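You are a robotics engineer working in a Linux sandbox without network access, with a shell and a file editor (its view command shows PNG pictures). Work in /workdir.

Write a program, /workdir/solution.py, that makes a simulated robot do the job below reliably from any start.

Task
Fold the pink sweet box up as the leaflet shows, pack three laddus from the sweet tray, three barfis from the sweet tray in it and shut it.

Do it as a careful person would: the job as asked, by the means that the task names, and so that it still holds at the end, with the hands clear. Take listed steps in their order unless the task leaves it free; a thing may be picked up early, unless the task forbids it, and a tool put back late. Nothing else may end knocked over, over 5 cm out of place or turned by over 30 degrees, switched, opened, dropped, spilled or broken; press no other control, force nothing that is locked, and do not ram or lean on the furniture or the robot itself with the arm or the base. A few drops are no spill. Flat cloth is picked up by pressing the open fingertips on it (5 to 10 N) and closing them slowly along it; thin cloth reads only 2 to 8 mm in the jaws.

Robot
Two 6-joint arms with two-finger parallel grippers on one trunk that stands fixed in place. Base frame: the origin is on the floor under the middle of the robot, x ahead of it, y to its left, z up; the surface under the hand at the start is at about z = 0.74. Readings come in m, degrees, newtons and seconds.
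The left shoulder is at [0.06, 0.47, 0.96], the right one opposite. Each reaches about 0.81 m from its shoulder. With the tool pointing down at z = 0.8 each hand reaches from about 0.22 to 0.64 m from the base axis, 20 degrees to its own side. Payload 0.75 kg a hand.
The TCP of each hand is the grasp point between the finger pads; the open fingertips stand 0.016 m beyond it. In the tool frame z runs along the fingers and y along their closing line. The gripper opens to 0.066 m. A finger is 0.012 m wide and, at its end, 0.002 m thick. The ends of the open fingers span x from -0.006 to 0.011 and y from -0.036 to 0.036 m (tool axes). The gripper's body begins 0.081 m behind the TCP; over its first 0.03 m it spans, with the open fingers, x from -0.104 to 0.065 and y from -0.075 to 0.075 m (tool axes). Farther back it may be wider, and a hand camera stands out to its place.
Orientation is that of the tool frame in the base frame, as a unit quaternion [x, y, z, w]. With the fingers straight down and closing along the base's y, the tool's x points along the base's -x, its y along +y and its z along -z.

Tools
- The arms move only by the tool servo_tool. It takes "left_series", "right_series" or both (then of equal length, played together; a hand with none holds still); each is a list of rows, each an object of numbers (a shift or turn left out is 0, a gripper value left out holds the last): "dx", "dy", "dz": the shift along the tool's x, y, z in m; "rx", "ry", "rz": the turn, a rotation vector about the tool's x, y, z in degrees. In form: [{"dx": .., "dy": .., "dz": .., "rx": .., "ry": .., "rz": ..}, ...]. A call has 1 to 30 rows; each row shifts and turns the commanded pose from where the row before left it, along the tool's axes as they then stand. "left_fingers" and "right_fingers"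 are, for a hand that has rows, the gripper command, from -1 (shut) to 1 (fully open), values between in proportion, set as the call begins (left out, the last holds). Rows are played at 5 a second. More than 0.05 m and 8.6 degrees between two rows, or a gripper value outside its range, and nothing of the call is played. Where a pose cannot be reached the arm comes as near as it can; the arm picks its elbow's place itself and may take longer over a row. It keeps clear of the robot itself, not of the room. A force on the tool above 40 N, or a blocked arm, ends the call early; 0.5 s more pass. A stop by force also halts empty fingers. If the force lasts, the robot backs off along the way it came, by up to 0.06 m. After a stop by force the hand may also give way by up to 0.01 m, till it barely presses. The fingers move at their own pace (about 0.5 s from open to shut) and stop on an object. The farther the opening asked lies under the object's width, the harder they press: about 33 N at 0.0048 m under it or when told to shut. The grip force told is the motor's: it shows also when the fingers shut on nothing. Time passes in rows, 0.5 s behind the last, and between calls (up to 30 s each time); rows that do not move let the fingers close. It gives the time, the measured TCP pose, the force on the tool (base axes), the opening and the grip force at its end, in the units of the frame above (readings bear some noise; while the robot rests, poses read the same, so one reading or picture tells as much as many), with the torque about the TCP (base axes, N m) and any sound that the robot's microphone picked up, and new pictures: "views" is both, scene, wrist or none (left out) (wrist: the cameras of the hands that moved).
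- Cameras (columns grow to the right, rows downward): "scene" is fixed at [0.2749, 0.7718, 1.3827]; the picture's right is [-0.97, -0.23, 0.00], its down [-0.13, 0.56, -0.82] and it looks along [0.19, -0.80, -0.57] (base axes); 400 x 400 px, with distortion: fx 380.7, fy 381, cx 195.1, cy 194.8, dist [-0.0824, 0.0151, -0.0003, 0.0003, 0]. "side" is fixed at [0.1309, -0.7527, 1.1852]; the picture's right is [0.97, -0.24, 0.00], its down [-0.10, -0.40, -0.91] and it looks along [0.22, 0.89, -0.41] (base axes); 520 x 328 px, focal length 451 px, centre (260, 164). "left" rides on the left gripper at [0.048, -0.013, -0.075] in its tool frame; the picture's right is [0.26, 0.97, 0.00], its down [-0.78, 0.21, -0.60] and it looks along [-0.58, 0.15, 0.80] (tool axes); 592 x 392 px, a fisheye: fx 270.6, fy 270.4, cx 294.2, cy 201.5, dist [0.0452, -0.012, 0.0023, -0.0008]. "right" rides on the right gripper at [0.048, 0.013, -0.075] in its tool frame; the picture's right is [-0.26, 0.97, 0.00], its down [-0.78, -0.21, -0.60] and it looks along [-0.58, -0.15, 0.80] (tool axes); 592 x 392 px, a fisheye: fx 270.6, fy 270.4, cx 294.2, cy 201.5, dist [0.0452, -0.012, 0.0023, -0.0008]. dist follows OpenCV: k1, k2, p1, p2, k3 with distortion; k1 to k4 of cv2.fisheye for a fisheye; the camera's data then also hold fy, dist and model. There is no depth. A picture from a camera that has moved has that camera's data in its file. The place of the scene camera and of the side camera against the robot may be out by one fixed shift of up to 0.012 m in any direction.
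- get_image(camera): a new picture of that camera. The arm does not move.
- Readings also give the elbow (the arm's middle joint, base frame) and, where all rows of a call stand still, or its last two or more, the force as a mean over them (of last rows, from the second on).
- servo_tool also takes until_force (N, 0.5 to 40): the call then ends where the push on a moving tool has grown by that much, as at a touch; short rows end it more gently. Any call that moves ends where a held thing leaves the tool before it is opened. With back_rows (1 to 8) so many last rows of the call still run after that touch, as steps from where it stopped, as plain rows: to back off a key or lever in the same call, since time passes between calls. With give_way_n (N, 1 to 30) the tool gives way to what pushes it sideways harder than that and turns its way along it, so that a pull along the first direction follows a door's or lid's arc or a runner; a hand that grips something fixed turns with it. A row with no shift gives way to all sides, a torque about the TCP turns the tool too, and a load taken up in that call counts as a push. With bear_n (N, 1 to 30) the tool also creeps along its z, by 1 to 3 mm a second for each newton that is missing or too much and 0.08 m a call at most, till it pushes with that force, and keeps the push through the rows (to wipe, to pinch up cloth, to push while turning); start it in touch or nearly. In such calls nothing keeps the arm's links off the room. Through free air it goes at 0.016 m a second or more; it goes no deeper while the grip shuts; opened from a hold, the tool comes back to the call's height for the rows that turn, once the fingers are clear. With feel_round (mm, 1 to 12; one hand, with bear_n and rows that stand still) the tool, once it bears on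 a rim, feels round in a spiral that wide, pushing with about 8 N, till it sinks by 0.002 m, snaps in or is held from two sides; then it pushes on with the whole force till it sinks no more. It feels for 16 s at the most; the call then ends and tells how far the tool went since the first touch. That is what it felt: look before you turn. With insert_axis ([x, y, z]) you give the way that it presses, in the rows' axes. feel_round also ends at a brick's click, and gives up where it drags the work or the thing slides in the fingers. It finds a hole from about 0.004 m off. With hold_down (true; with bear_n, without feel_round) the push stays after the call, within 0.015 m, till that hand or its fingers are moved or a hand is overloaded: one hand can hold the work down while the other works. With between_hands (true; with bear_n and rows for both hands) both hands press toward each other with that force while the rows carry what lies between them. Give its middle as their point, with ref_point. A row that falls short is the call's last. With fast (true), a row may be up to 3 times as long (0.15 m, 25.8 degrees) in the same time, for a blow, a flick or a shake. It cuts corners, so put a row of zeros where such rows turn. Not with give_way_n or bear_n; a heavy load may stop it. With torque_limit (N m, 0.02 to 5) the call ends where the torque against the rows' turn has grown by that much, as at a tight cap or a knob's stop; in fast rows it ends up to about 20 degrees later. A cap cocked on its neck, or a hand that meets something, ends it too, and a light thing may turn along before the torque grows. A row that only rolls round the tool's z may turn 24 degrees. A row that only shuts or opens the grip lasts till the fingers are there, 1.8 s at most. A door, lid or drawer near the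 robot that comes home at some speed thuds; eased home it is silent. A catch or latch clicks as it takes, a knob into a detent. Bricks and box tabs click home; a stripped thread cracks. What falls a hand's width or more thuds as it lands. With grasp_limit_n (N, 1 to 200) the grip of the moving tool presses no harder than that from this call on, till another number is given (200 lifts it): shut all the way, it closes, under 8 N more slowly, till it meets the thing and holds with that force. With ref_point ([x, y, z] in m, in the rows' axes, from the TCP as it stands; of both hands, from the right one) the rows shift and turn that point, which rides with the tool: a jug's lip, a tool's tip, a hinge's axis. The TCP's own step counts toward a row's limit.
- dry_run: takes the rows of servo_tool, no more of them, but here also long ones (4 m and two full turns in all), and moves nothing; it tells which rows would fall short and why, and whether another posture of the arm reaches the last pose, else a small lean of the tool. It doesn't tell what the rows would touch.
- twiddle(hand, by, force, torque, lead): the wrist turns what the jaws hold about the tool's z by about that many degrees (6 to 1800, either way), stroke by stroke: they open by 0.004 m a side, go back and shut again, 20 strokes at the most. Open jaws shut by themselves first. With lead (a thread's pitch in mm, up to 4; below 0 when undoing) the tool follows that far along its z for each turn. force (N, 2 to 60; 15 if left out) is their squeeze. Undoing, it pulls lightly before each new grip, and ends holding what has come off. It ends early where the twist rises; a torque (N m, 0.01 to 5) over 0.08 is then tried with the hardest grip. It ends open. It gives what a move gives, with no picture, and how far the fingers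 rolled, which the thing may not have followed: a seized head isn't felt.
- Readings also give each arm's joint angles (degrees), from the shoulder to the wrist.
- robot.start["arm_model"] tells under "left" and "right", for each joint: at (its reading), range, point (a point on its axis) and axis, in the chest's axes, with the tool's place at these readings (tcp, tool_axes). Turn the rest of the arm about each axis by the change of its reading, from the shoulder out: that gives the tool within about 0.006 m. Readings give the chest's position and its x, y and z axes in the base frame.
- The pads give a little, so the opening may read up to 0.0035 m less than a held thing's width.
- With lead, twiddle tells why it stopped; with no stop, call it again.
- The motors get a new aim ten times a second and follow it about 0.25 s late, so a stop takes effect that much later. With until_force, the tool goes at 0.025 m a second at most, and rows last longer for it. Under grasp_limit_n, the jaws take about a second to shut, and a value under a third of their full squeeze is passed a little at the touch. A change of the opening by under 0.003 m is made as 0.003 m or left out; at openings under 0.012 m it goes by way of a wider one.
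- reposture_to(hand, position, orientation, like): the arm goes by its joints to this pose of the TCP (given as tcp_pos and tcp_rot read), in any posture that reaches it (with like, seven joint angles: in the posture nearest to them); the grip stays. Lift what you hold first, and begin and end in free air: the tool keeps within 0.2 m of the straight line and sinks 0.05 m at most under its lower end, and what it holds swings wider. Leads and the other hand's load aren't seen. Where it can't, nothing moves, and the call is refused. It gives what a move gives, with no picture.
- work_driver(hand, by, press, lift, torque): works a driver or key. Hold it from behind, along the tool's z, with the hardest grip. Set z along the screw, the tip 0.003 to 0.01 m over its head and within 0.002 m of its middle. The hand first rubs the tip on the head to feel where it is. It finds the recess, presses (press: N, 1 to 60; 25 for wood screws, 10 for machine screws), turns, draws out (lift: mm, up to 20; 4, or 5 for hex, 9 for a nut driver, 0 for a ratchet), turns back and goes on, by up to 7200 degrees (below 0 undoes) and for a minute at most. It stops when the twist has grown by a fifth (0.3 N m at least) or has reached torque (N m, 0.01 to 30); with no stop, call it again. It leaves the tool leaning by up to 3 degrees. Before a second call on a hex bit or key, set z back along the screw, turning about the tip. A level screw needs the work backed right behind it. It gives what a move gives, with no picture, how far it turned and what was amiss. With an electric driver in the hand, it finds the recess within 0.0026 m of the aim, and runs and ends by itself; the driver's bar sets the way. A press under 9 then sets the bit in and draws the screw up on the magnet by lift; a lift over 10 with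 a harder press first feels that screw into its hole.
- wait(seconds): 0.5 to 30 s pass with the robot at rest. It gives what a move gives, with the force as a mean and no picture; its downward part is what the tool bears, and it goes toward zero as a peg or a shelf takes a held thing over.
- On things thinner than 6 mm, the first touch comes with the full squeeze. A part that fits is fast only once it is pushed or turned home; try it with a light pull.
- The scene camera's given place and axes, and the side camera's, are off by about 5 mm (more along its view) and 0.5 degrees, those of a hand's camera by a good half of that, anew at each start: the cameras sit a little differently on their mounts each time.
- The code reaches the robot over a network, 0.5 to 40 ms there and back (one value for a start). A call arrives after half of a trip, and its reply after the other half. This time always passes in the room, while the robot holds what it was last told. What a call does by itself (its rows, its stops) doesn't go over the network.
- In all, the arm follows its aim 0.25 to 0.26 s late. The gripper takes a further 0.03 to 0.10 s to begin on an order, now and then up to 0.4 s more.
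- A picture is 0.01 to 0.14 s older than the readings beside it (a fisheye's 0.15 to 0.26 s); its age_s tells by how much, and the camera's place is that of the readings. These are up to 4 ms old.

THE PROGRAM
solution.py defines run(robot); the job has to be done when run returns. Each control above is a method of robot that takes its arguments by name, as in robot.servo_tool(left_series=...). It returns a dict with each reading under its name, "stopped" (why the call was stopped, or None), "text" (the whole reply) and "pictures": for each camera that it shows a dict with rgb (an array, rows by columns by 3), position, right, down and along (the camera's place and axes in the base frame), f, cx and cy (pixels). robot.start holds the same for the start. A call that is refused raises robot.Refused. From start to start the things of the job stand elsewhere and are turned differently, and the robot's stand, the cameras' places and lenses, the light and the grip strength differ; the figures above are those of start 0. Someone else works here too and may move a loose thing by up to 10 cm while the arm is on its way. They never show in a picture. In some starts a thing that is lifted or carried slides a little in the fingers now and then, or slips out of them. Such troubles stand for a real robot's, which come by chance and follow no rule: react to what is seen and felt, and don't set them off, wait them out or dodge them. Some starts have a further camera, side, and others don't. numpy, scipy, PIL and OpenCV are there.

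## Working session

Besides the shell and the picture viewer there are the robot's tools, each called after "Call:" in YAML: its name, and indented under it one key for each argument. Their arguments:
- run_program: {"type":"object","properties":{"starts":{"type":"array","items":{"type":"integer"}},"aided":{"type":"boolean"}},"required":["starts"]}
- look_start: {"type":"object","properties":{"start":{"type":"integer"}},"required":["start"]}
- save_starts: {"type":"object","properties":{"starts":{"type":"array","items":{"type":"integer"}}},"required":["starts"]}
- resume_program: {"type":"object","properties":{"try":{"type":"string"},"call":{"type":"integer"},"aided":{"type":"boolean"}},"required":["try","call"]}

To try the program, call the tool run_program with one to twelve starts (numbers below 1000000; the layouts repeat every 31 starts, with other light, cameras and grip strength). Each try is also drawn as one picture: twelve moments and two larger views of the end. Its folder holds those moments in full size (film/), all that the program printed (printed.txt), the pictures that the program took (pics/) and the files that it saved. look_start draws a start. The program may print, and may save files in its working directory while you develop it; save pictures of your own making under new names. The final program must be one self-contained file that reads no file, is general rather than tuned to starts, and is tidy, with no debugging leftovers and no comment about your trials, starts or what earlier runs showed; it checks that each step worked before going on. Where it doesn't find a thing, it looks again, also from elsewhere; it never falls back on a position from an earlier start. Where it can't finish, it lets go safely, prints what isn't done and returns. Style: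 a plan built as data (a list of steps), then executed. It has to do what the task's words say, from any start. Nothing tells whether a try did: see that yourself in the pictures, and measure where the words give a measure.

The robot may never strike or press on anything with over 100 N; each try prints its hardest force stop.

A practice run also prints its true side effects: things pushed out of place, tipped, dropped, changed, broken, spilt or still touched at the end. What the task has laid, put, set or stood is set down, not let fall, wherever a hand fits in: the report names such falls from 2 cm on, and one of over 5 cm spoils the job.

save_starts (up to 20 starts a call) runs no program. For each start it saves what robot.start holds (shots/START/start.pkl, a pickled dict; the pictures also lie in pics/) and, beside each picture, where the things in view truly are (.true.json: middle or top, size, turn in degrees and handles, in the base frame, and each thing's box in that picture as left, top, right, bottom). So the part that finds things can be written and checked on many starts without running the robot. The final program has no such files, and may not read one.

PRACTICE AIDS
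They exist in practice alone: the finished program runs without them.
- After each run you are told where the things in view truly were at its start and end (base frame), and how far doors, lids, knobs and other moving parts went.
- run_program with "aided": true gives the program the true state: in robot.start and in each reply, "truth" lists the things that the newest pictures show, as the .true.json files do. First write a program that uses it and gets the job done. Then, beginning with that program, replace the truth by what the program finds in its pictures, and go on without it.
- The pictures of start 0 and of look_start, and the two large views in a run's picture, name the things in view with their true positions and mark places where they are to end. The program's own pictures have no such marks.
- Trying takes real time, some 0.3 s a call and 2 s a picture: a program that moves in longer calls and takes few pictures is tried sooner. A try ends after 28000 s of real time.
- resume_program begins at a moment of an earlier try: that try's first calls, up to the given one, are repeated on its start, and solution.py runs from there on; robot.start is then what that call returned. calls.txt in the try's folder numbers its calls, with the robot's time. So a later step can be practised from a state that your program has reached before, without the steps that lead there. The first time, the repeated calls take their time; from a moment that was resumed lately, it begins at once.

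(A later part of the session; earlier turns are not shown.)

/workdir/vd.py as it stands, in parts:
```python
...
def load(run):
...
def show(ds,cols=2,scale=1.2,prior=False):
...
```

```bash
cd /workdir; cat vd.py; cat src/h_folding.py
```

```text
"""vision dumps: load(run) -> list of dicts; show(d) draws the fit"""
IDX={}
import json,pickle,glob,sys,os
import final as F
from final import *
np.set_printoptions(suppress=True,precision=1,linewidth=200)
def load(run):
    out=[]
    for d in sorted(glob.glob('/workdir/runs/%s*'%run)):
        if not os.path.exists(d+'/vision.pkl'): continue
        f=open(d+'/vision.pkl','rb')
        while True:
            try: x=pickle.load(f); x['run']=os.path.basename(d); out.append(x)
            except EOFError: break
    return out
def pic(l,d):
    if d['run'] not in IDX: IDX[d['run']]=[(f[:-4]+'png',np.r_[j['position'],j['along'],j.get('age_s',0)]) for f in sorted(glob.glob('/workdir/runs/%s/pics/*.json'%d['run'])) if 'true' not in f for j in [json.load(open(f))]]
    k=np.r_[l['position'],l['along'],l.get('age_s',0)]; f=min(IDX[d['run']],key=lambda e:np.abs(e[1]-k).sum())[0]; l['path']=f
    return dict(l,rgb=cv2.imread(f)[...,::-1].copy())
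def views(d): return [View(pic(l,d),*p) for l,*p in d['views']]
def draw(v,shape,pose,angles,cam=None,scale=1.6):
    cam=v.pose if cam is None else cam
    im=cv2.resize(v.lens['rgb'][...,::-1],None,fx=scale,fy=scale,interpolation=cv2.INTER_CUBIC); e=v.edges(shape,pose,angles,cam); o,c,s=v.match(shape.colour,e,3)
    for p,oo,cc,ss,ol in zip(e.pixel,o,c,s,e.outline):
        col=(128,128,128) if not ss else (0,255,0) if cc>.3 and abs(oo)<2.5 else (0,0,255) if ol else (255,128,0)
        cv2.circle(im,tuple(np.int32((p+.5)*scale-.5)),1,col,-1)
    return cv2.rotate(im,cv2.ROTATE_180)
def show(ds,cols=2,scale=1.2,prior=False):
    ims=[]
    for d in ds:
        fit=Fit(*d['fit'])
        for v,c in zip(views(d),fit.cameras):
            sh=TRAY if d.get('shape')=='tray' else BOX
            im=draw(v,sh,d['pose'],d['angles'],None,scale) if prior else draw(v,sh,fit.pose,fit.angles,c,scale)
            cv2.putText(im,'%s %d %s m%d s%.2f'%(d['run'],d['n'],d['tag'][:30],fit.matched,fit.support),(3,14),0,.5,(0,255,255),1); ims.append(im)
    while len(ims)%cols: ims.append(ims[0]*0)
    cv2.imwrite('/workdir/v/m.png',np.vstack([np.hstack(ims[i:i+cols]) for i in range(0,len(ims),cols)]))
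if __name__=='__main__':
    D=load(sys.argv[1]); show([[d for d in D if d['n']==int(n) and 'fit' in d][-1] for n in sys.argv[2:]])
# --------------------------------------------------------------------------------------- folding

ROLL_X = 15
LOCKED_FRONT = {'front': 89.5, 'top': 88, 'inner': 92, 'left side': 89, 'right side': 89,
                'left front ear': 89.5, 'right front ear': 89.5}


def on_blank(panel_frame, x, y, off=0):
    return put(panel_frame, mm(x, y, off))


def pin(job, hand, place, attitude):
    """Holds the box down with the shut fingers on its base."""
    axes = leaning(*attitude)
    hand.point = low_corner(axes)
    hover(job, hand, hand.at(axes, mm(*place, 73)), 0)
    hand.through([hand.at(axes, mm(*place, 3.3))])
    hand.stay(3, push=-UP * 18)


def lift_edge(job, hand, name, axes, edge, outward):
    """A fingertip slides over the table to a flat panel's edge and takes it up by friction."""
    force, top, start = 11, 41, edge + outward * 0.006
    hand.through([hand.at(axes, start + UP * 0.012)], 0.02, free=True)
    hand.move([hand.at(axes, start + mm(0, 0, height)) for height in (6, 3, 1.5, 0.5, 0.5)],
              push=np.outer((0, 0, 0, -2, -4), UP))
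    floor = edge + UP * (put(hand.pose(), hand.point)[2] - 0.0007)
    slide = np.array([(6, 2, 0, 0), (6, 1, 0, 2), (6, 0, 0, 6), (4.5, 0, 2, 6), (3, 0, 4.5, 6),
                      (1.5, 0, 6.5, 6), (0, 0, 9, 6), (0, 0, 11, 6), (0, 0, force + 2, 6)])
    hand.move([hand.at(axes, floor + (outward * out + UP * up) * MM) for out, up in slide[:, :2]],
              push=-slide[:, 2:] @ [outward, UP])
    centre, axis = BOX.crease(name, FLAT)
    touch, angles = put(hand.pose(), hand.point), np.r_[0, 2, np.arange(4.5, top, 3)]
    hand.move([hand.at(rotation(axis * 0.6 * angle) @ axes, put(about(centre, axis, angle), touch))
               for angle in angles],
              push=[rotation(axis * angle) @ (UP * 2 * ramp(angle, 0, 10) - outward * force)
                    for angle in angles])
    held = length(hand.miss()) < 0.008
    hand.through([hand.at(axes, put(hand.goal(), hand.point) + outward * 0.012)], push=NO_PUSH)
    return held


def fold_side(job, side, pin_place, pin_attitude):
    """Lifts a side by its edge, then gets a finger behind it and bends it well past upright."""
    hand, helper, name = job.hands[side], job.hands[OTHER[side]], f'{side} side'
    outward, opening, depth, top = X * hand.sign, 0.04, 0.010, 136
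    axes, edge = leaning(-90, 9 * hand.sign), mm(136.5 * hand.sign, 0, 0)
    centre, axis = BOX.crease(name, FLAT)

    def behind(angle, radius=0.045):
        return centre + rotation(axis * angle) @ (outward * radius - UP * CARD / 2)

    def under(angle):
        return np.maximum(behind(angle) - UP * depth, [-1, -1, 0])

    pin(job, helper, pin_place, pin_attitude)
    hand.point = low_corner(axes, np.sign(axes[:, 1] @ outward), opening)
    hover(job, hand, hand.at(axes, edge + outward * 0.007 + UP * 0.06), opening)
    rest = max(job.angles[name], 14)
    lifts = (lift_edge(job, hand, name, axes, edge, outward) for _ in range(3))
    if job.angles[name] < 9 and not any(lifts):
        raise Trouble(f'the {name} slips off the fingertip')
    hand.through([hand.at(axes, under(rest) + outward * 0.008)], 0.005)
    hand.through([hand.at(axes, under(rest))], 0.004)
    angles = np.arange(rest, 90, 6)
    hand.move([hand.at(axes, under(angle)) for angle in angles],
              push=[rotation(axis * angle) @ (UP * 3 - outward * 4 * cos(angle)) for angle in angles])
    axes = leaning(-90, 25 * hand.sign)
    hand.through([hand.at(axes, behind(angle, 0.035)) for angle in np.linspace(90, top, 9)],
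                 push=rotation(axis * top) @ UP * 4)
    job.wait(12)
    hand.through([hand.at(axes, behind(angle, 0.038)) for angle in np.arange(top - 10, 64, -12)],
                 push=NO_PUSH)
    job.angles[name] = 83
    hand.rise(0.05)
    helper.rise(0.08)


def touching(panel, panel_frame, pose, surface, off):
    """This pose, shifted along the panel's normal till the surface is `off` from its outer face."""
    points = put(inverse(panel_frame) @ pose, surface)
    depth = max(points[panel.outside(points) < 0, 2], default=0)
    return shifted(pose, -panel_frame[:3, 2] * (CARD / 2 + depth + off))


def fold_ear(job, side, end, pin_place, pin_attitude, first_lean, last_lean, most_spin, radius):
    """The flat inside of a finger, turning with the ear, bends it well past square."""
    hand, helper = job.hands[side], job.hands[OTHER[side]]
    name, wall, toward = f'{side} {end} ear', f'{side} side', 1 if end == 'back' else -1
    opening, top, standing = 0.045, 148, job.angles[wall]
    finger = np.sign(leaning(-90)[0, 1] * hand.sign)

    def pose(angle, off=0.0):
        lean = np.add(first_lean, np.subtract(last_lean, first_lean) * ramp(angle, 40, 110))
        axes = leaning(-90 + hand.sign * toward * np.clip(angle, 0, most_spin), *lean)
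        wall_angle = np.interp(angle, [0, 50, 90, 150], [standing, min(standing, 84), min(standing, 82), 74])
        ear = job.panel(name, **{wall: wall_angle, name: angle})
        place = on_blank(ear, hand.sign * (99.5 + 8 * ramp(angle, 40, 90)), toward * (65.7 + radius))
        return touching(BOX.panels[name], ear, hand.at(axes, place), finger_surface(finger, opening), off)

    pin(job, helper, pin_place, pin_attitude)
    hand.point = tip(finger, opening)
    start, along = min(job.angles[name], 0), job.panel(wall)[:3, 0] * hand.sign
    hover(job, hand, shifted(pose(start, 0.010), along * 0.06), opening)
    hand.through([pose(start, 0.008)])
    for angles in (np.linspace(start, 30, 3), (45, 60, 75, 90), np.linspace(105, top, 4)):
        hand.through([pose(angle) for angle in angles])
    job.wait(8)
    hand.through([pose(angle, 0.003) for angle in np.arange(top - 15, 69, -15)], 0.012)
    job.angles.update({name: 84, wall: 73})
    hand.rise(0.055)
    helper.rise(0.08)


def square_side(job, side):
    wall = f'{side} side'
    take_wall(job, job.left, wall, wall_pose(wall, -90))
    job.angles[wall] = 84
    job.left.let_go(0.025, 0.06)


def tip_over(job, hand, name, top):
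    """Tips the held box over a crease, so that the table bends the panel beyond it."""
    centre, axis = BOX.crease(name, job.angles)
    held, angles = hand.goal(), np.linspace(0, top, top // 8 + 5)
    hand.point = put(inverse(held), centre + axis * (axis @ (held[:3, 3] - centre)))
    path = [about(centre, axis, -angle) @ held for angle in angles]
    pushes = [-UP * 6 * ramp(angle, 0, 8) for angle in angles]
    hand.move(path[:7], push=pushes[:7])
    if hand.miss()[2] < 0.012:
        hand.move(path[7:], push=pushes[7:])
        job.wait(8)
    else:
        path = path[:7]
    hand.move(path[::-1], push=NO_PUSH)
    hand.point = tip()


def crease_front(job):
    """Creases the front wall far enough for a finger to get under it."""
    hand, ear = job.right, job.panel('right front ear')
    across = ear[:3, 2]
    down = unit(across * across[2] - UP)
    hand.point = tip()
    pose = hand.at(np.c_[np.cross(across, down), across, down], on_blank(ear, 112, -92))
    hover(job, hand, shifted(pose, -down * 0.06), 0.035)
    hand.through([pose], 0.012)
    hand.grip(0.001, 0.006)
    tip_over(job, hand, 'front', 32)
    job.angles['front'] = 15
    hand.let_go(0.025, 0.06)


def on_inner(job, front, top, inner, radius):
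    """A place on the face of the inner wall that the fingers push on."""
    return on_blank(job.panel('inner', front=front, top=top, inner=inner), ROLL_X, -120.8 - radius, -1.4)


def raise_flat_front(job, hand, finger):
    """The inner finger gets behind the end of the strip and pushes it up over the ears."""
    opening, start = WIDE_OPEN, np.array([job.angles[name] for name in ('front', 'top', 'inner')])
    if start[1:].sum() < 30:
        start = np.array([min(start[0], 12), 0, 0])

    def pose(front, top, inner, back=0.0):
        total, depth = front + top + inner, 0.015
        axes = leaning(180, 0, np.interp(total, [12, 45, 130, 168], [0, -12, -14, -28]))
        if total < 104:
            point = tip(finger, opening) + Y * finger * finger_thickness(depth) - UP * depth
            return at(axes, on_inner(job, front, top, inner, 44) - Y * back, point)
        place = on_inner(job, front, top, inner, np.interp(total, [104, 150], [29, 31]))
        place = place - mm(0, sin(total), cos(total)) * 1.5 - Y * back
        return at(axes, place, tip(finger, opening + 0.003))

    hand.point = tip(finger, opening)
    hover(job, hand, shifted(pose(*start, 0.014), UP * 0.10), opening)
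    hand.through([shifted(pose(*start, 0.013), UP * 0.03)], 0.02, free=True)
    hand.through([pose(*start, 0.012)])
    states = np.linspace(start, np.maximum(start, (92, 42, 14)), 13)
    hand.through([pose(*state) for state in states], 0.008, push=Y * 3)
    hand.through([pose(91, 58, 19)], 0.008, push=Y * 3 - UP * 2)


def raise_curled_front(job, hand, finger):
    """The outer finger pushes up a front wall that has sprung back from an earlier roll."""
    def pose(front, off=0.0):
        wall = job.panel('front', front=front)
        return hand.at(leaning(180, 0, -45), on_blank(wall, ROLL_X, -104, -1.4 - off))

    hand.point, rest = tip(-finger, WIDE_OPEN), job.angles['front']
    hover(job, hand, pose(rest, 8) @ frame(origin=-UP * 0.06), WIDE_OPEN)
    hand.through([pose(rest, 8)], free=True)
    hand.through([pose(front) for front in np.linspace(rest, 90, 5)], 0.008, push=Y * 6)
    hand.through([pose(90)], opening=0.052)


def follow_box(job, hand, hold):
    """Takes the box's place from a hand that holds it in this pose."""
    job.box = level(job.box @ hand.pose() @ inverse(hold))


def roll_front(job):
    """Raises the front wall, rolls the inner wall over the ears and keeps both pinched.

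    The left hand holds the left side upright meanwhile, as a stop for the wall. The right hand's
    outer finger keeps the wall against that stop, while its inner one bends the inner wall down.
    """
    hand, finger = job.right, np.sign(leaning(180)[1, 1])
    hold = at(leaning(-90, 3, 32), mm(-91, 25, WALL_GRIP_HEIGHT), tip())
    take_wall(job, job.left, 'left side', hold)
    job.angles['left side'] = 90
    job.left.stay(3, push=-UP * 19)
    held, curled = job.box @ job.left.pose(), job.angles['top'] + job.angles['inner'] > 80
    (raise_curled_front if curled else raise_flat_front)(job, hand, finger)
    follow_box(job, job.left, job.local(held))
    for total, slack in ((168, 0.01), (168, 0), (188, 0), (205, 0), (220, 0), (235, 0), (247, 0)):
        top = np.interp(total, [168, 180, 225], [58, 70, 90])
        lean = np.interp(total, [168, 200, 262], [-28, -15, 0])
        place = on_inner(job, 90, top, total - 90 - top, np.interp(total, [180, 240], [31, 33]))
        opening = (place[1] + 0.0704) / cos(lean) + slack
        hand.point = tip(finger, opening)
        push = Y * np.interp(total, [205, 235], [5, 1]) - UP * np.interp(total, [168, 190, 235], [2, 7, 10])
        hand.through([hand.at(leaning(180, 0, lean), place + Y * 0.002)], 0.006,
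                     opening=opening, push=push)
    hand.point = tip()
    pinch = hand.at(leaning(180), mm(ROLL_X, FRONT_WALL_MIDDLE, 20))
    hand.move([pinch] * 5, opening=0, push=-UP * 10)
    if hand.reading('opening') > 0.012:
        hand.move([hand.pose()] * 4, push=UP * 4)
        hand.move([pinch] * 3, push=-UP * 10)
    hand.check_hold(0.005, 0.012)
    job.angles.update(LOCKED_FRONT, top=70, inner=110)
    job.left.let_go(0.025, 0.06)


def lock_front(job):
    """While the right hand holds the rolled wall lightly, the left one presses its tabs home."""
    left, right, axes = job.left, job.right, leaning(-90, -16, 8)
    left.point, clicks = tip(), job.sounds.count('click')
    hover(job, left, left.at(axes, mm(-74, -63.5, 90)), 0)
    left.through([left.at(axes, mm(-74, -63.5, 56))], free=True)
    right.stay(3, opening=0, grasp_limit_n=10)
    left.move([left.at(axes, mm(-74, -63.5, 47))] * 8, push=-UP * 24)
    right.stay(3, opening=0.05, grasp_limit_n=200)
    if job.sounds.count('click') == clicks:
        left.stay(4, push=-UP * 29)
    right.let_go(0.05, 0.07)
    job.wait(3)
    job.angles.update(top=88, inner=92)
    left.rise(0.05)


def fold_front(job, site):
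    """Rolls the front wall, takes the box by it to where both hands have room, and locks it."""
    hand = job.right
    roll_front(job)
    x, y, z = put(hand.pose(), hand.point) / MM
    job.box = job.box @ frame(origin=mm(0, y - FRONT_WALL_MIDDLE, 0))
    route = [job.local(place) for place in line(job.box, site, 0.008, 2.5)]
    leans, friction = 22 * ramp(np.linspace(0, 1, len(route)), 0.4, 1), 2.5 * unit(route[-1][:3, 3])
    hand.move([place @ hand.at(leaning(180, lean), mm(x, FRONT_WALL_MIDDLE, z))
               for place, lean in zip(route, leans)], push=[friction - UP * 6] * len(route))
    hand.stay(1, push=-UP * 6)
    job.box = site
    follow_box(job, hand, hand.goal())
    lock_front(job)


def front_is_locked(job):
    """Whether the tabs have clicked and the wall stands, which then fixes all angles round it."""
    locked = 'click' in job.sounds and job.angles['front'] > 68
    if locked:
        job.angles.update(LOCKED_FRONT)
    return locked


def firm_ear(job, side):
    """The shut fingers bend a back ear once more, so that it springs back no farther than square."""
    hand, name, top = job.left, f'{side} back ear', 156
    surface = np.r_[finger_surface(-1, 0), finger_surface(1, 0)]

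    def pose(angle, off=0.0):
        ear = job.panel(name, **{name: angle})
        place = on_blank(ear, 120 * SIGN[side], 93)
        return touching(BOX.panels[name], ear, hand.at(leaning(180, -8, 32), place), surface, off)

    hand.point = tip()
    start = min(job.angles[name] - 10, 52)
    hover(job, hand, shifted(pose(start, 0.006), UP * 0.045), 0)
    hand.through([pose(start, 0.006)], free=True)
    hand.through([pose(angle) for angle in np.linspace(start + 10, top, 10)])
    job.wait(6)
    hand.through([pose(angle, 0.003) for angle in np.linspace(top, 85, 5)[1:]])
    job.angles[name] = 90
    hand.rise(0.045)


def fold_back(job):
    """Tips the box on its back wall, once no ear stands over that."""
    take_wall(job, job.right, 'front', wall_pose('front', 180))
    for side in SIGN:
        firm_ear(job, side)
    job.right.let_go(0.03, 0.06)
    park(job, job.right)
    take_wall(job, job.left, 'front', wall_pose('front', 180))
    tip_over(job, job.left, 'back', 94)
    job.angles['back'] = 43
    job.left.let_go(0.035, 0.06)


def in_plane(panel_frame, direction, flip):
    """Axes of a hand that pinches this panel, its fingers along that direction of the blank."""
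    along, across = panel_frame[:3, :3] @ [cos(direction), sin(direction), 0], panel_frame[:3, 2] * flip
    return np.c_[np.cross(across, along), across, along]


def clasp(job, hand, name, place, direction, flip, opening, back, look=False):
    """Pinches a raised panel from its edge."""
    panel = job.panel(name)
    hand.point = tip()
    pose = hand.at(in_plane(panel, direction, flip), on_blank(panel, *place))
    if look:
        hover(job, hand, pose @ frame(origin=-UP * back), opening)
    else:
        hand.swing(pose @ frame(origin=-UP * back), opening=opening)
    hand.through([pose], 0.012, free=True)
    hand.grip(0.001, 0.008)


def lid_hold(job, hand):
    return inverse(job.panel('lid')) @ hand.pose()


def follow_lid(job, hand, hold):
    """Takes the lid's place from the hand that holds it."""
    hand.check_hold(0.001)
    job.box = job.box @ hand.pose() @ inverse(hold) @ inverse(job.panel('lid'))


def raise_lid(job):
    """Creases the lid, which then stands about upright; the left hand keeps hold of it."""
    hand = job.left
    clasp(job, hand, 'lid', (-68, 196), -33, 1, 0.05, 0.06, look=True)
    hold, start, top = lid_hold(job, hand), (job.angles['back'], job.angles['lid']), (78, 64)

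    def path(first, last, count):
        return [job.panel('lid', back=back, lid=lid) @ hold for back, lid in np.linspace(first, last, count)]

    hand.through(path(start, top, 14), push=-UP * 3)
    job.wait(8)
    hand.through(path(top, (50, 34), 8), push=NO_PUSH)
    job.angles.update(back=42, lid=42)
    follow_lid(job, hand, hold)
    return hold


def bend_flap(job, hand, name, place, direction, flip):
    """Pinches a flap of the held lid and turns it square; it springs back about half way."""
    top, start = 95, job.angles[name]
    clasp(job, hand, name, place, direction, flip, 0.035, 0.05)
    (centre, axis), held = BOX.crease(name, job.angles), hand.goal()
    hand.move([about(centre, axis, angle - start) @ held for angle in np.linspace(start, top, 21)[1:]])
    job.wait(5)
    job.angles[name] = 55
    hand.move([about(centre, axis, angle - start) @ held for angle in np.linspace(top, 55, 7)[1:]])
    hand.let_go(0.025, 0.05)


def flatten_wing(job, hand):
    """With one finger behind the lid, the other folds the bent wing flat on it; the hand keeps hold."""
    name, lid, radius, opening = f'{hand.name} wing', job.panel('lid'), 0.027, 0.05
    finger, inside, outward = hand.sign, lid[:3, 2], lid[:3, 0] * hand.sign
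    axes = in_plane(lid, 90 + 105 * hand.sign, finger)
    crease = on_blank(lid, 86.8 * hand.sign, 180)

    def pose(angle, opening, off=0.0):
        along = outward * cos(angle) + inside * sin(angle)
        behind = outward * sin(angle) - inside * cos(angle)
        place = crease + along * radius + behind * (CARD / 2 + off) + outward * 0.0013
        return at(axes, place, tip(finger, opening))

    start = job.angles[name] - 15
    hand.point = tip(finger, opening)
    hand.swing(pose(start, opening, 0.004) @ frame(origin=-UP * 0.04), opening=opening)
    hand.through([pose(start, opening, 0.006)], 0.012, free=True)
    hand.through([pose(angle, opening) for angle in np.linspace(start, 100, 6)], push=-outward * 5)
    for angle in (120, 140):
        opening = radius * sin(angle) + 0.006
        hand.point = tip(finger, opening)
        hand.through([pose(angle, opening)], 0.004, opening=opening, push=-outward * 5 * sin(angle))
    hand.point = tip()
    hand.through([hand.at(axes, crease - outward * 0.019 + inside * CARD / 2)] * 4, 0.004,
                 opening=0, push=NO_PUSH)
    job.angles[name] = 172
    job.play({each: Move([each.pose()] * 2, None, NO_PUSH) for each in job.hands.values()})


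def fold_flaps(job):
    """The hands take turns at holding the lid, while the other one folds its flaps."""
    left, right = job.left, job.right
    hold = raise_lid(job)
    for name, place, direction, flip in (('tuck', (48, 258), 202, -1), ('right wing', (104, 192), 236, 1)):
        if job.angles[name] < 35:
            bend_flap(job, right, name, place, direction, flip)
            follow_lid(job, left, hold)
    flatten_wing(job, right)
    follow_lid(job, left, hold)
    hold = lid_hold(job, right)
    left.let_go(0.04, 0.06)
    follow_lid(job, right, hold)
    bend_flap(job, left, 'left wing', (-104, 192), -60, -1)
    follow_lid(job, right, hold)
    flatten_wing(job, left)
    right.let_go(0.06, 0.07)
    job.wait(4)
    left.let_go(0.06, 0.07)
    job.angles.update({'left wing': 100, 'right wing': 100})


def stop_front(job, hand):
    """Sets both fingertips against the front wall."""
    axes = leaning(90, 0, -30)
    hand.point = tip() + X * 0.005
    hover(job, hand, hand.at(axes, mm(0, -90, 70)), 0.06)
    hand.through([hand.at(axes, mm(0, -80, 22)), hand.at(axes, mm(0, -71, 22))], free=True)


def shut_lid(job):
    """The left hand lays the lid down, one finger behind the back wall; the right one guides the tuck in."""
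    left, right, opening = job.left, job.right, 0.064
    finger = -np.sign(leaning(180)[1, 1])

    def on_lid(back, lid, off=0.0):
        place = on_blank(job.panel('lid', back=back, lid=lid), 0, 169, -2.4 - off)
        lean = np.degrees(np.arccos(np.clip((0.0704 - place[1]) / opening, -1, 1)))
        return left.at(leaning(180, 0, min(lean, 50)), place)

    def on_tuck(lid, tuck, off=0.0):
        flap = job.panel('tuck', back=88, lid=lid, tuck=tuck)
        return right.at(leaning(90, 0, -33), on_blank(flap, 0, 264, -1.4 - off))

    stop_front(job, right)
    left.point = tip(finger, opening)
    start, tuck, tucked = (job.angles['back'], job.angles['lid']), job.angles['tuck'], 110
    hover(job, left, shifted(on_lid(*start, 30), UP * 0.04), opening)
    left.through([on_lid(*start, 8)], free=True)
    for states in (np.linspace(start, (70, 46), 5), np.linspace((75, 46), (88, 62), 6)):
        inward = job.panel('lid', back=states[-1][0], lid=states[-1][1])[:3, 2]
        left.through([on_lid(*state) for state in states], push=inward * 4)
    job.angles.update(back=88, lid=62)
    right.through([shifted(right.goal(), -Y * 0.03), shifted(on_tuck(62, tuck - 10, 10), -Y * 0.03),
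                   on_tuck(62, tuck - 10, 6)], 0.012, opening=0.05, free=True)
    job.play({right: Move(right.straight([on_tuck(62, angle) for angle in np.linspace(tuck, tucked, 7)]),
                          None, Y * 4),
              left: Move([left.goal()] * 6, None, -Y * 4 - UP)})
    for angles in ((66, 70, 74), (77.5, 81)):
        job.play({right: Move([on_tuck(angle, tucked) for angle in angles]),
                  left: Move([on_lid(88, angle) for angle in angles], None, -Y * 4 - UP * 3)})
    job.play({right: Move(right.straight([shifted(right.goal(), mm(0, -25, 10))]), None, NO_PUSH),
              left: Move([left.goal()] * 3, None, -UP * 5)})
    left.move([on_lid(90, angle) for angle in (83, 86, 88, 90, 90)], push=-UP * 14)
    job.wait(5)
    job.angles.update({'back': 88, 'lid': 93, 'tuck': 87, 'left back ear': 88, 'right back ear': 88})
    left.rise(0.06)
    right.rise(0.04)
```

```bash
cd /workdir; cat src/c_shapes.py src/e_motion.py
```

```text
# ------------------------------------------------------------------------------------ the things

class Panel:
    """A convex sheet that turns about a crease of its parent; given as it lies in the blank."""

    def __init__(self, parent, pivot, axis, corners):
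        corners = np.array(corners, np.float32)
        if cv2.contourArea(corners, oriented=True) < 0:
            corners = corners[::-1]
        self.parent, self.pivot, self.axis = parent, mm(*pivot, 0), np.r_[axis, 0.0]
        self.corners = np.c_[corners * MM, np.zeros(len(corners))]
        self.sides = np.roll(self.corners, -1, axis=0) - self.corners
        self.normals = np.cross(unit(self.sides), UP)
        self.rim = self.rim_points(0.02)[0]

    def rim_points(self, step, phase=0.0):
        """Points round the rim and the side that each lies on."""
        counts = np.maximum(length(self.sides) // step, 1).astype(int)
        side = np.repeat(np.arange(len(counts)), counts)
        part = np.concatenate([(np.arange(count) + phase) / count for count in counts])
        return self.corners[side] + part[:, None] * self.sides[side], side

    def outside(self, points):
        """How far these points lie outside the rim (below 0: inside)."""
        return (points @ self.normals.T - (self.corners * self.normals).sum(1)).max(-1)


class Shape:
    """Hinged panels of one colour, the first of which lies level at `height` over the table."""

    def __init__(self, colour, height, thickness, panels):
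        self.colour, self.height, self.thickness, self.panels = colour, height, thickness, panels
        rows = []
        for index, panel in enumerate(panels.values()):
            points, side = panel.rim_points(0.005, 0.5)
            rows.append((np.full(len(side), index), points, panel.normals[side]))
        self.edge_panel, self.edge_points, self.edge_normals = map(np.concatenate, zip(*rows))

    def frames(self, angles):
        frames = {}
        for name, panel in self.panels.items():
            if panel.parent is None:
                frames[name] = frame(origin=UP * self.height)
            else:
                frames[name] = frames[panel.parent] @ about(panel.pivot, panel.axis, angles[name])
        return frames

    def rims(self, angles):
        frames = self.frames(angles)
        return [put(frames[name], panel.rim) for name, panel in self.panels.items()]

    def points(self, pose, angles):
        return put(pose, np.concatenate(self.rims(angles)))

    def crease(self, name, angles):
        """A point on a panel's crease and the axis about which the panel folds."""
        panel = self.panels[name]
        parent = self.frames(angles)[panel.parent]
        return put(parent, panel.pivot), parent[:3, :3] @ panel.axis

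    def distances(self, angles, points):
        """How far each point is from the nearest panel."""
        frames, distances = self.frames(angles), []
        for name, panel in self.panels.items():
            local = put(inverse(frames[name]), points)
            distances.append(np.hypot(np.maximum(panel.outside(local), 0), local[..., 2]))
        return np.min(distances, axis=0)

    def depths(self, frames, eye, targets, margin):
        """How far behind each target its line of sight meets each panel (inf: not at all)."""
        depths = []
        for name, panel in self.panels.items():
            into = inverse(frames[name])
            start = put(into, eye)
            rays = put(into, targets) - start
            part = -start[2] / (rays[:, 2] + 1e-12)
            met = (part > 0) & (panel.outside(start + part[:, None] * rays) < margin)
            depths.append(np.where(met, (part - 1) * length(rays), np.inf))
        return np.array(depths)


CARD = 0.0028
SIGN = {'left': -1, 'right': 1}
OTHER = {'left': 'right', 'right': 'left'}


def box_panels():
    def strip(half_width, start, end):
        return [(-half_width, start), (half_width, start), (half_width, end), (-half_width, end)]

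    panels = {
        'base': Panel(None, (0, 0), (1, 0), strip(91.5, -69, 69)),
        'front': Panel('base', (0, -69), (-1, 0), strip(91.5, -114, -69)),
        'top': Panel('front', (0, -114), (-1, 0), strip(88, -120.8, -114)),
        'inner': Panel('top', (0, -120.8), (-1, 0), strip(88, -165, -120.8)),
        'back': Panel('base', (0, 69), (1, 0), strip(91.5, 69, 114)),
        'lid': Panel('back', (0, 114), (1, 0), strip(86.8, 114, 242)),
        'tuck': Panel('lid', (0, 242), (1, 0), [(-82, 242), (82, 242), (72, 281), (-72, 281)]),
    }
    wall = [(91.5, -65.7), (136.5, -65.7), (136.5, 65.7), (91.5, 65.7)]
    front_ear = [(94.5, -65.7), (94.5, -126), (126, -126), (135, -109), (135, -65.7)]
    back_ear = [(94.5, 65.7), (94.5, 117), (126, 117), (135, 99), (135, 65.7)]
    wing = [(86.8, 119), (104, 127), (117, 143), (125, 162), (125, 222), (86.8, 238)]
    for side, sign in SIGN.items():
        mirror = np.array([sign, 1])
        panels[f'{side} side'] = Panel('base', (sign * 91.5, 0), (0, -sign), wall * mirror)
        panels[f'{side} front ear'] = Panel(f'{side} side', (0, -65.7), (-1, 0), front_ear * mirror)
        panels[f'{side} back ear'] = Panel(f'{side} side', (0, 65.7), (1, 0), back_ear * mirror)
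        panels[f'{side} wing'] = Panel('lid', (sign * 86.8, 0), (0, -sign), wing * mirror)
    return panels


def rounded_rectangle(half_width, half_length, radius):
    return [((half_width - radius) * np.sign(cos(middle)) + radius * cos(angle),
             (half_length - radius) * np.sign(sin(middle)) + radius * sin(angle))
            for middle in (45, 135, 225, 315) for angle in np.linspace(middle - 45, middle + 45, 4)]


BOX = Shape('card', CARD / 2, CARD, box_panels())
FLAT = {name: 0.0 for name in BOX.panels}
BLANK_MIDDLE = mm(0, 58, 0)
INSIDE = mm(80, 54)

TRAY = Shape('tray', 0.013, 0.002,
             {'rim': Panel(None, (0, 0), (1, 0), rounded_rectangle(85, 125, 18))})
TRAY_FLOOR = 0.004

# A sweet: its height, how high the fingertips take it, and points whose hull is its outline.
Kind = namedtuple('Kind', 'height grip hull')
KINDS = {
    'laddu': Kind(0.033, 0.0095, unit(grid((-1, 1), (-1, 1), (-1, 1), step=0.45)) * mm(17.5, 17.5, 16.5)
                  + mm(0, 0, 16.5)),
    'barfi': Kind(0.020, 0.0045, grid((-0.018, 0.018), (-0.018, 0.018), (0, 0.02), step=1)),
}
Sweet = namedtuple('Sweet', 'kind pose')
# ---------------------------------------------------------------------------------------- moving

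ROWS_PER_CALL = 30
DOWN = leaning(180)
OPEN_HAND = np.r_[HAND_BODY, finger_surface(-1, WIDE_OPEN)[::3], finger_surface(1, WIDE_OPEN)[::3]]
Move = namedtuple('Move', 'path opening push', defaults=(None, None))


def as_rows(commands):
    steps = [gap(np.eye(4), inverse(start) @ end) for start, end in zip(commands, commands[1:])]
    return [dict(zip(('dx', 'dy', 'dz', 'rx', 'ry', 'rz'), map(float, step))) for step in steps]


def harmless_stop(reply, holding):
    """The row after which a call ended for no reason that matters; None if it ran to its end."""
    for name, why in reply.items():
        if 'out of reach' in name:
            short = re.search(r'row (\d+).*take that pose.*by ([\d.]+) m and ([\d.]+) deg', why)
            if not short or float(short[2]) > 0.004 or float(short[3]) > 6:
                raise Trouble('a pose is out of reach')
            return int(short[1])
    if reply['stopped']:
        loose = re.search(r'row (\d+).*held thing', reply['stopped'])
        if holding or not loose:
            raise Trouble(reply['stopped'])
        return int(loose[1])
    return None


class Hand:
    """One arm. The poses and forces that it takes and gives are in the box's frame."""

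    def __init__(self, job, name):
        self.job, self.name, self.sign = job, name, SIGN[name]
        self.offsets, self.mount = np.zeros(6), np.eye(4)
        self.point, self.bias, self.watching = tip(), np.zeros(6), False
        self.settle()

    def settle(self):
        """Aims at where the arm is now, with no push."""
        read = joints_for(self.name, self.read_pose())
        self.command = tool_pose(self.name, read - sag(self.name, read))
        self.aim, self.push = read + self.offsets, NO_PUSH
        self.lead, self.give = np.zeros((2, 6))

    def renew(self, command):
        """Gives the robot a commanded pose outright, since a stop makes it drop both arms' ones."""
        self.job.call('reposture_to', hand=self.name, position=command[:3, 3].tolist(),
                      orientation=Rotation.from_matrix(command[:3, :3]).as_quat().tolist(),
                      like=list(self.reading('joint angles')))

    def start_afresh(self):
        """Drops any push; returns whether the robot's commanded pose is known exactly now."""
        self.settle()
        try:
            self.renew(self.command)
        except self.job.robot.Refused:
            self.command = self.read_pose()
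            return False
        return True

    def reading(self, name):
        return self.job.reply[f'{self.name}_{name}']

    def read_pose(self):
        axes = Rotation.from_quat(self.reading('tcp_rot')).as_matrix()
        return frame(axes, self.reading('tcp_pos'))

    def joints(self):
        return joints_for(self.name, self.read_pose()) + self.offsets

    def pose(self):
        return self.job.local(tool_pose(self.name, self.joints()))

    def goal(self):
        return self.job.local(tool_pose(self.name, self.aim))

    def miss(self):
        return put(self.pose(), self.point) - put(self.goal(), self.point)

    def at(self, axes, place):
        return at(axes, place, self.point)

    def told_mount(self):
        return inverse(self.read_pose()) @ camera_pose(self.job.reply['pictures'][self.name])

    def view(self):
        tool, picture = tool_pose(self.name, self.joints()), self.job.reply['pictures'][self.name]
        fingers = [put(tool, finger_surface(finger, self.reading('opening'))) for finger in (-1, 1)]
        return View(picture, tool @ self.told_mount() @ self.mount, fingers)

    def pushes(self, move):
        """The force for each pose of a move; a single force is built up along the way."""
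        last = self.push @ self.job.box[:3, :3]
        push = last if move.push is None else np.asarray(move.push, float)
        return push if push.ndim == 2 else np.linspace(last, push, len(move.path) + 1)[1:]

    def commands(self, path, pushes):
        """Poses that lead the soft joints by what their sag, their friction and the push take."""
        commands = [self.command]
        for pose, push in zip(path, pushes):
            pose, self.push = self.job.box @ pose, self.job.box[:3, :3] @ push
            joints = joints_for(self.name, pose)
            _, axes, places = chain(self.name, joints)
            give = (np.cross(put(pose, self.point) - places, self.push) * axes).sum(1) / STIFFNESS
            self.lead = np.clip(self.lead + 8 * (joints - self.aim) + 3 * (give - self.give),
                                -DEAD_BAND, DEAD_BAND)
            self.aim, self.give = joints, give
            asked = joints - self.offsets + self.lead + self.bias + give - sag(self.name, joints)
            asked = np.clip(asked, MOTOR_LOW, MOTOR_HIGH)
            commands += line(commands[-1], tool_pose(self.name, asked), 0.045, 8.2)
        self.command, self.watching = commands[-1], False
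        return commands

    def straight(self, poses, step=0.01):
        path = [self.goal()]
        for pose in poses:
            path += line(path[-1], pose, step, 6, self.point)
        return path[1:]

    def by_joints(self, pose):
        """A way to the pose on which the joints turn evenly; it goes round the box if need be."""
        job, start, ways = self.job, self.goal(), []
        detours = [(np.zeros(3), UP * 0.05, UP * 0.1, -end[:3, 2] * 0.07) for end in (start, pose)]
        for out, into in sorted(product(*detours), key=lambda shifts: length(shifts).sum()):
            stops = [shifted(start, out)] * int(out.any()) + [shifted(pose, into)] * int(into.any())
            if stops and room(self.name, [job.box @ stop for stop in stops]) < 0:
                continue
            joints = [joints_for(self.name, job.box @ stop) for stop in (start, *stops, pose)]
            path = [job.local(step) for leg in zip(joints, joints[1:])
                    for step in joint_path(self.name, *leg)]
            gaps = BOX.distances(job.angles, np.array([put(step, OPEN_HAND)
                                                       for step in (start, *path)])).min(1)
            ways.append((gaps.min() - min(gaps[0], gaps[-1], 0.03), path))
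            if ways[-1][0] > -0.003:
                break
        return max(ways, key=lambda way: way[0])[1]

    def move(self, path, opening=None, push=None, **options):
        self.job.play({self: Move(path, opening, push)}, **options)

    def through(self, poses, step=0.01, **options):
        self.move(self.straight(poses, step), **options)

    def swing(self, pose, **options):
        self.move(self.by_joints(pose), free=True, **options)

    def stay(self, rows, **options):
        self.move([self.goal()] * rows, **options)

    def rise(self, height):
        if length(self.push) > 8:
            self.stay(2, push=NO_PUSH)
        self.through([shifted(self.goal(), UP * height)], 0.02, push=NO_PUSH)

    def let_go(self, opening, back):
        """Opens the fingers and draws them back along their length."""
        self.stay(2, opening=opening, push=NO_PUSH)
        self.through([self.goal() @ frame(origin=-UP * back)], 0.02)

    def grip(self, least, most, rows=3, **options):
        self.stay(rows, opening=0, **options)
        self.check_hold(least, most)

    def is_busy(self):
        """Whether the hand presses on the box or pinches it."""
        pinches = self.reading('grip_force') > 8 and self.reading('opening') > 0.001
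        return pinches or length(self.push) > 8

    def check_hold(self, least, most=WIDE_OPEN):
        if not least <= self.reading('opening') <= most:
            raise Trouble(f'the {self.name} hand does not hold what it should')


class Job:
    """The robot, and what is known of the things on the table."""

    def __init__(self, robot):
        self.robot, self.reply = robot, robot.start
        self.box, self.angles = on_table(0, 0, 0), dict(FLAT)
        self.tray = self.tray_home = None
        self.packed, self.sightings, self.sounds, self.in_step = [], [], '', False
        self.hands = {name: Hand(self, name) for name in SIGN}
        self.left, self.right = self.hands.values()

    def local(self, pose):
        return inverse(self.box) @ pose

    def panel(self, name, **angles):
        return BOX.frames({**self.angles, **angles})[name]

    def call(self, control, **arguments):
        self.reply = getattr(self.robot, control)(**arguments)
        self.sounds += str(self.reply.get('heard') or '')

    def wait(self, seconds):
        self.call('wait', seconds=seconds)

    def play(self, moves, free=False, look=False, holding=False, **options):
        """Plays the moves of one or both hands together.

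        free: they end in free air, so that what they miss by can be made up for from now on.
        look: the hands come to rest and take pictures. holding: a lost hold is trouble.
        """
        in_step = self.in_step or all([hand.start_afresh() for hand in self.hands.values()])
        self.in_step = False
        series = {hand: hand.commands(move.path, hand.pushes(move)) for hand, move in moves.items()}
        count, done = max(map(len, series.values())) - 1 + (2 if look else 0), 0
        for hand, move in moves.items():
            series[hand] += [hand.command] * (count + 1 - len(series[hand]))
            if move.opening is not None:
                fingers = np.clip(2 * move.opening / WIDE_OPEN - 1, -1, 1)
                options[f'{hand.name}_fingers'] = float(fingers)
        while done < count:
            last = min(done + ROWS_PER_CALL, count)
            rows = {f'{hand.name}_series': as_rows(series[hand][done:last + 1]) for hand in moves}
            views = {'views': 'wrist'} if look and last == count else {}
            self.call('servo_tool', **rows, **views, **options)
            row = harmless_stop(self.reply, holding)
            if row is not None:
                last = done + max(row, 1)
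                for hand in self.hands.values():
                    hand.renew(series[hand][last] if hand in series else hand.command)
            done = last
        if look and row is not None:
            self.call('servo_tool', views='wrist',
                      **{f'{hand.name}_series': as_rows([hand.command] * 3) for hand in moves})
        self.in_step = in_step
        for hand in moves if free else ():
            hand.bias = np.clip(hand.bias + 0.5 * (hand.aim - hand.joints()), -0.03, 0.03)
```

```bash
cd /workdir; cat > x1.py <<'E'
from vd import *
D=[d for r in ('072_start10','072_start13','072_start9') for d in load(r) if 'fit' in d and d.get('doubts') and any('lid' in q for q in d['doubts']) and d['angles']['lid']>80]
for d in D: print(d['run'],d['n'],d['tag'],{k:round(v) for k,v in d['angles'].items()}, d.keys())
show([D[0],[d for d in D if d['run']=='072_start13'][0]],scale=1.5)
E
python x1.py | cut -c1-420
```

```text
072_start10 392 inspect {'base': 0, 'front': 90, 'top': 88, 'inner': 92, 'back': 88, 'lid': 93, 'tuck': 87, 'left side': 89, 'left front ear': 90, 'left back ear': 88, 'left wing': 101, 'right side': 89, 'right front ear': 90, 'right back ear': 88, 'right wing': 101} dict_keys(['kind', 'n', 'step', 'tag', 'views', 'tbox', 'tang', 'fresh', 'ttray', 'sweets', 'pose', 'angles', 'doubts', 'fit', 'run'])
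072_start10 407 inspect {'base': 0, 'front': 90, 'top': 88, 'inner': 92, 'back': 86, 'lid': 109, 'tuck': 87, 'left side': 89, 'left front ear': 90, 'left back ear': 88, 'left wing': 101, 'right side': 89, 'right front ear': 90, 'right back ear': 88, 'right wing': 101} dict_keys(['kind', 'n', 'step', 'tag', 'views', 'tbox', 'tang', 'fresh', 'ttray', 'sweets', 'pose', 'angles', 'doubts', 'fit', 'run'])
072_start10 423 inspect {'base': 0, 'front': 90, 'top': 88, 'inner': 92, 'back': 86, 'lid': 106, 'tuck': 87, 'left side': 89, 'left front ear': 90, 'left back ear': 88, 'left wing': 101, 'right side': 89, 'right front ear': 90, 'right back ear': 88, 'right wing': 101} dict_keys(['kind', 'n', 'step', 'tag', 'views', 'tbox', 'tang', 'fresh', 'ttray', 'sweets', 'pose', 'angles', 'doubts', 'fit', 'run'])
072_start13 398 inspect {'base': 0, 'front': 90, 'top': 88, 'inner': 92, 'back': 88, 'lid': 93, 'tuck': 87, 'left side': 89, 'left front ear': 90, 'left back ear': 88, 'left wing': 102, 'right side': 89, 'right front ear': 90, 'right back ear': 88, 'right wing': 99} dict_keys(['kind', 'n', 'step', 'tag', 'views', 'tbox', 'tang', 'fresh', 'ttray', 'sweets', 'pose', 'angles', 'doubts', 'fit', 'run'])
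072_start13 413 inspect {'base': 0, 'front': 90, 'top': 88, 'inner': 92, 'back': 86, 'lid': 107, 'tuck': 87, 'left side': 89, 'left front ear': 90, 'left back ear': 88, 'left wing': 102, 'right side': 89, 'right front ear': 90, 'right back ear': 88, 'right wing': 99} dict_keys(['kind', 'n', 'step', 'tag', 'views', 'tbox', 'tang', 'fresh', 'ttray', 'sweets', 'pose', 'angles', 'doubts', 'fit', 'run'])
072_start13 430 inspect {'base': 0, 'front': 90, 'top': 88, 'inner': 92, 'back': 86, 'lid': 105, 'tuck': 87, 'left side': 89, 'left front ear': 90, 'left back ear': 88, 'left wing': 102, 'right side': 89, 'right front ear': 90, 'right back ear': 88, 'right wing': 99} dict_keys(['kind', 'n', 'step', 'tag', 'views', 'tbox', 'tang', 'fresh', 'ttray', 'sweets', 'pose', 'angles', 'doubts', 'fit', 'run'])
072_start13 430 inspect {'base': 0, 'front': 90, 'top': 88, 'inner': 92, 'back': 86, 'lid': 105, 'tuck': 87, 'left side': 89, 'left front ear': 90, 'left back ear': 88, 'left wing': 102, 'right side': 89, 'right front ear': 90, 'right back ear': 88, 'right wing': 99} dict_keys(['kind', 'n', 'step', 'tag', 'views', 'tbox', 'tang', 'fresh', 'ttray', 'sweets', 'pose', 'angles', 'doubts', 'fit', 'run'])
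072_start13 430 inspect {'base': 0, 'front': 90, 'top': 88, 'inner': 92, 'back': 86, 'lid': 105, 'tuck': 87, 'left side': 89, 'left front ear': 90, 'left back ear': 88, 'left wing': 102, 'right side': 89, 'right front ear': 90, 'right back ear': 88, 'right wing': 99} dict_keys(['kind', 'n', 'step', 'tag', 'views', 'tbox', 'tang', 'fresh', 'ttray', 'sweets', 'pose', 'angles', 'doubts', 'fit', 'run'])
072_start13 430 inspect {'base': 0, 'front': 90, 'top': 88, 'inner': 92, 'back': 86, 'lid': 105, 'tuck': 87, 'left side': 89, 'left front ear': 90, 'left back ear': 88, 'left wing': 102, 'right side': 89, 'right front ear': 90, 'right back ear': 88, 'right wing': 99} dict_keys(['kind', 'n', 'step', 'tag', 'views', 'tbox', 'tang', 'fresh', 'ttray', 'sweets', 'pose', 'angles', 'doubts', 'fit', 'run'])
072_start13 431 inspect {'base': 0, 'front': 90, 'top': 88, 'inner': 92, 'back': 86, 'lid': 105, 'tuck': 87, 'left side': 89, 'left front ear': 90, 'left back ear': 88, 'left wing': 102, 'right side': 89, 'right front ear': 90, 'right back ear': 88, 'right wing': 99} dict_keys(['kind', 'n', 'step', 'tag', 'views', 'tbox', 'tang', 'fresh', 'ttray', 'sweets', 'pose', 'angles', 'doubts', 'fit', 'run'])
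072_start13 431 inspect {'base': 0, 'front': 90, 'top': 88, 'inner': 92, 'back': 86, 'lid': 105, 'tuck': 87, 'left side': 89, 'left front ear': 90, 'left back ear': 88, 'left wing': 102, 'right side': 89, 'right front ear': 90, 'right back ear': 88, 'right wing': 99} dict_keys(['kind', 'n', 'step', 'tag', 'views', 'tbox', 'tang', 'fresh', 'ttray', 'sweets', 'pose', 'angles', 'doubts', 'fit', 'run'])
072_start13 431 inspect {'base': 0, 'front': 90, 'top': 88, 'inner': 92, 'back': 86, 'lid': 105, 'tuck': 87, 'left side': 89, 'left front ear': 90, 'left back ear': 88, 'left wing': 102, 'right side': 89, 'right front ear': 90, 'right back ear': 88, 'right wing': 99} dict_keys(['kind', 'n', 'step', 'tag', 'views', 'tbox', 'tang', 'fresh', 'ttray', 'sweets', 'pose', 'angles', 'doubts', 'fit', 'run'])
072_start13 431 inspect {'base': 0, 'front': 90, 'top': 88, 'inner': 92, 'back': 86, 'lid': 105, 'tuck': 87, 'left side': 89, 'left front ear': 90, 'left back ear': 88, 'left wing': 102, 'right side': 89, 'right front ear': 90, 'right back ear': 88, 'right wing': 99} dict_keys(['kind', 'n', 'step', 'tag', 'views', 'tbox', 'tang', 'fresh', 'ttray', 'sweets', 'pose', 'angles', 'doubts', 'fit', 'run'])
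072_start13 432 inspect {'base': 0, 'front': 90, 'top': 88, 'inner': 92, 'back': 86, 'lid': 105, 'tuck': 87, 'left side': 89, 'left front ear': 90, 'left back ear': 88, 'left wing': 102, 'right side': 89, 'right front ear': 90, 'right back ear': 88, 'right wing': 99} dict_keys(['kind', 'n', 'step', 'tag', 'views', 'tbox', 'tang', 'fresh', 'ttray', 'sweets', 'pose', 'angles', 'doubts', 'fit', 'run'])
072_start13 432 inspect {'base': 0, 'front': 90, 'top': 88, 'inner': 92, 'back': 86, 'lid': 105, 'tuck': 87, 'left side': 89, 'left front ear': 90, 'left back ear': 88, 'left wing': 102, 'right side': 89, 'right front ear': 90, 'right back ear': 88, 'right wing': 99} dict_keys(['kind', 'n', 'step', 'tag', 'views', 'tbox', 'tang', 'fresh', 'ttray', 'sweets', 'pose', 'angles', 'doubts', 'fit', 'run'])
072_start13 432 inspect {'base': 0, 'front': 90, 'top': 88, 'inner': 92, 'back': 86, 'lid': 105, 'tuck': 87, 'left side': 89, 'left front ear': 90, 'left back ear': 88, 'left wing': 102, 'right side': 89, 'right front ear': 90, 'right back ear': 88, 'right wing': 99} dict_keys(['kind', 'n', 'step', 'tag', 'views', 'tbox', 'tang', 'fresh', 'ttray', 'sweets', 'pose', 'angles', 'doubts', 'fit', 'run'])
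072_start13 432 inspect {'base': 0, 'front': 90, 'top': 88, 'inner': 92, 'back': 86, 'lid': 105, 'tuck': 87, 'left side': 89, 'left front ear': 90, 'left back ear': 88, 'left wing': 102, 'right side': 89, 'right front ear': 90, 'right back ear': 88, 'right wing': 99} dict_keys(['kind', 'n', 'step', 'tag', 'views', 'tbox', 'tang', 'fresh', 'ttray', 'sweets', 'pose', 'angles', 'doubts', 'fit', 'run'])
072_start9 428 inspect {'base': 0, 'front': 90, 'top': 88, 'inner': 92, 'back': 88, 'lid': 93, 'tuck': 87, 'left side': 89, 'left front ear': 90, 'left back ear': 88, 'left wing': 102, 'right side': 89, 'right front ear': 90, 'right back ear': 88, 'right wing': 102} dict_keys(['kind', 'n', 'step', 'tag', 'views', 'tbox', 'tang', 'fresh', 'ttray', 'sweets', 'pose', 'angles', 'doubts', 'fit', 'run'])
```

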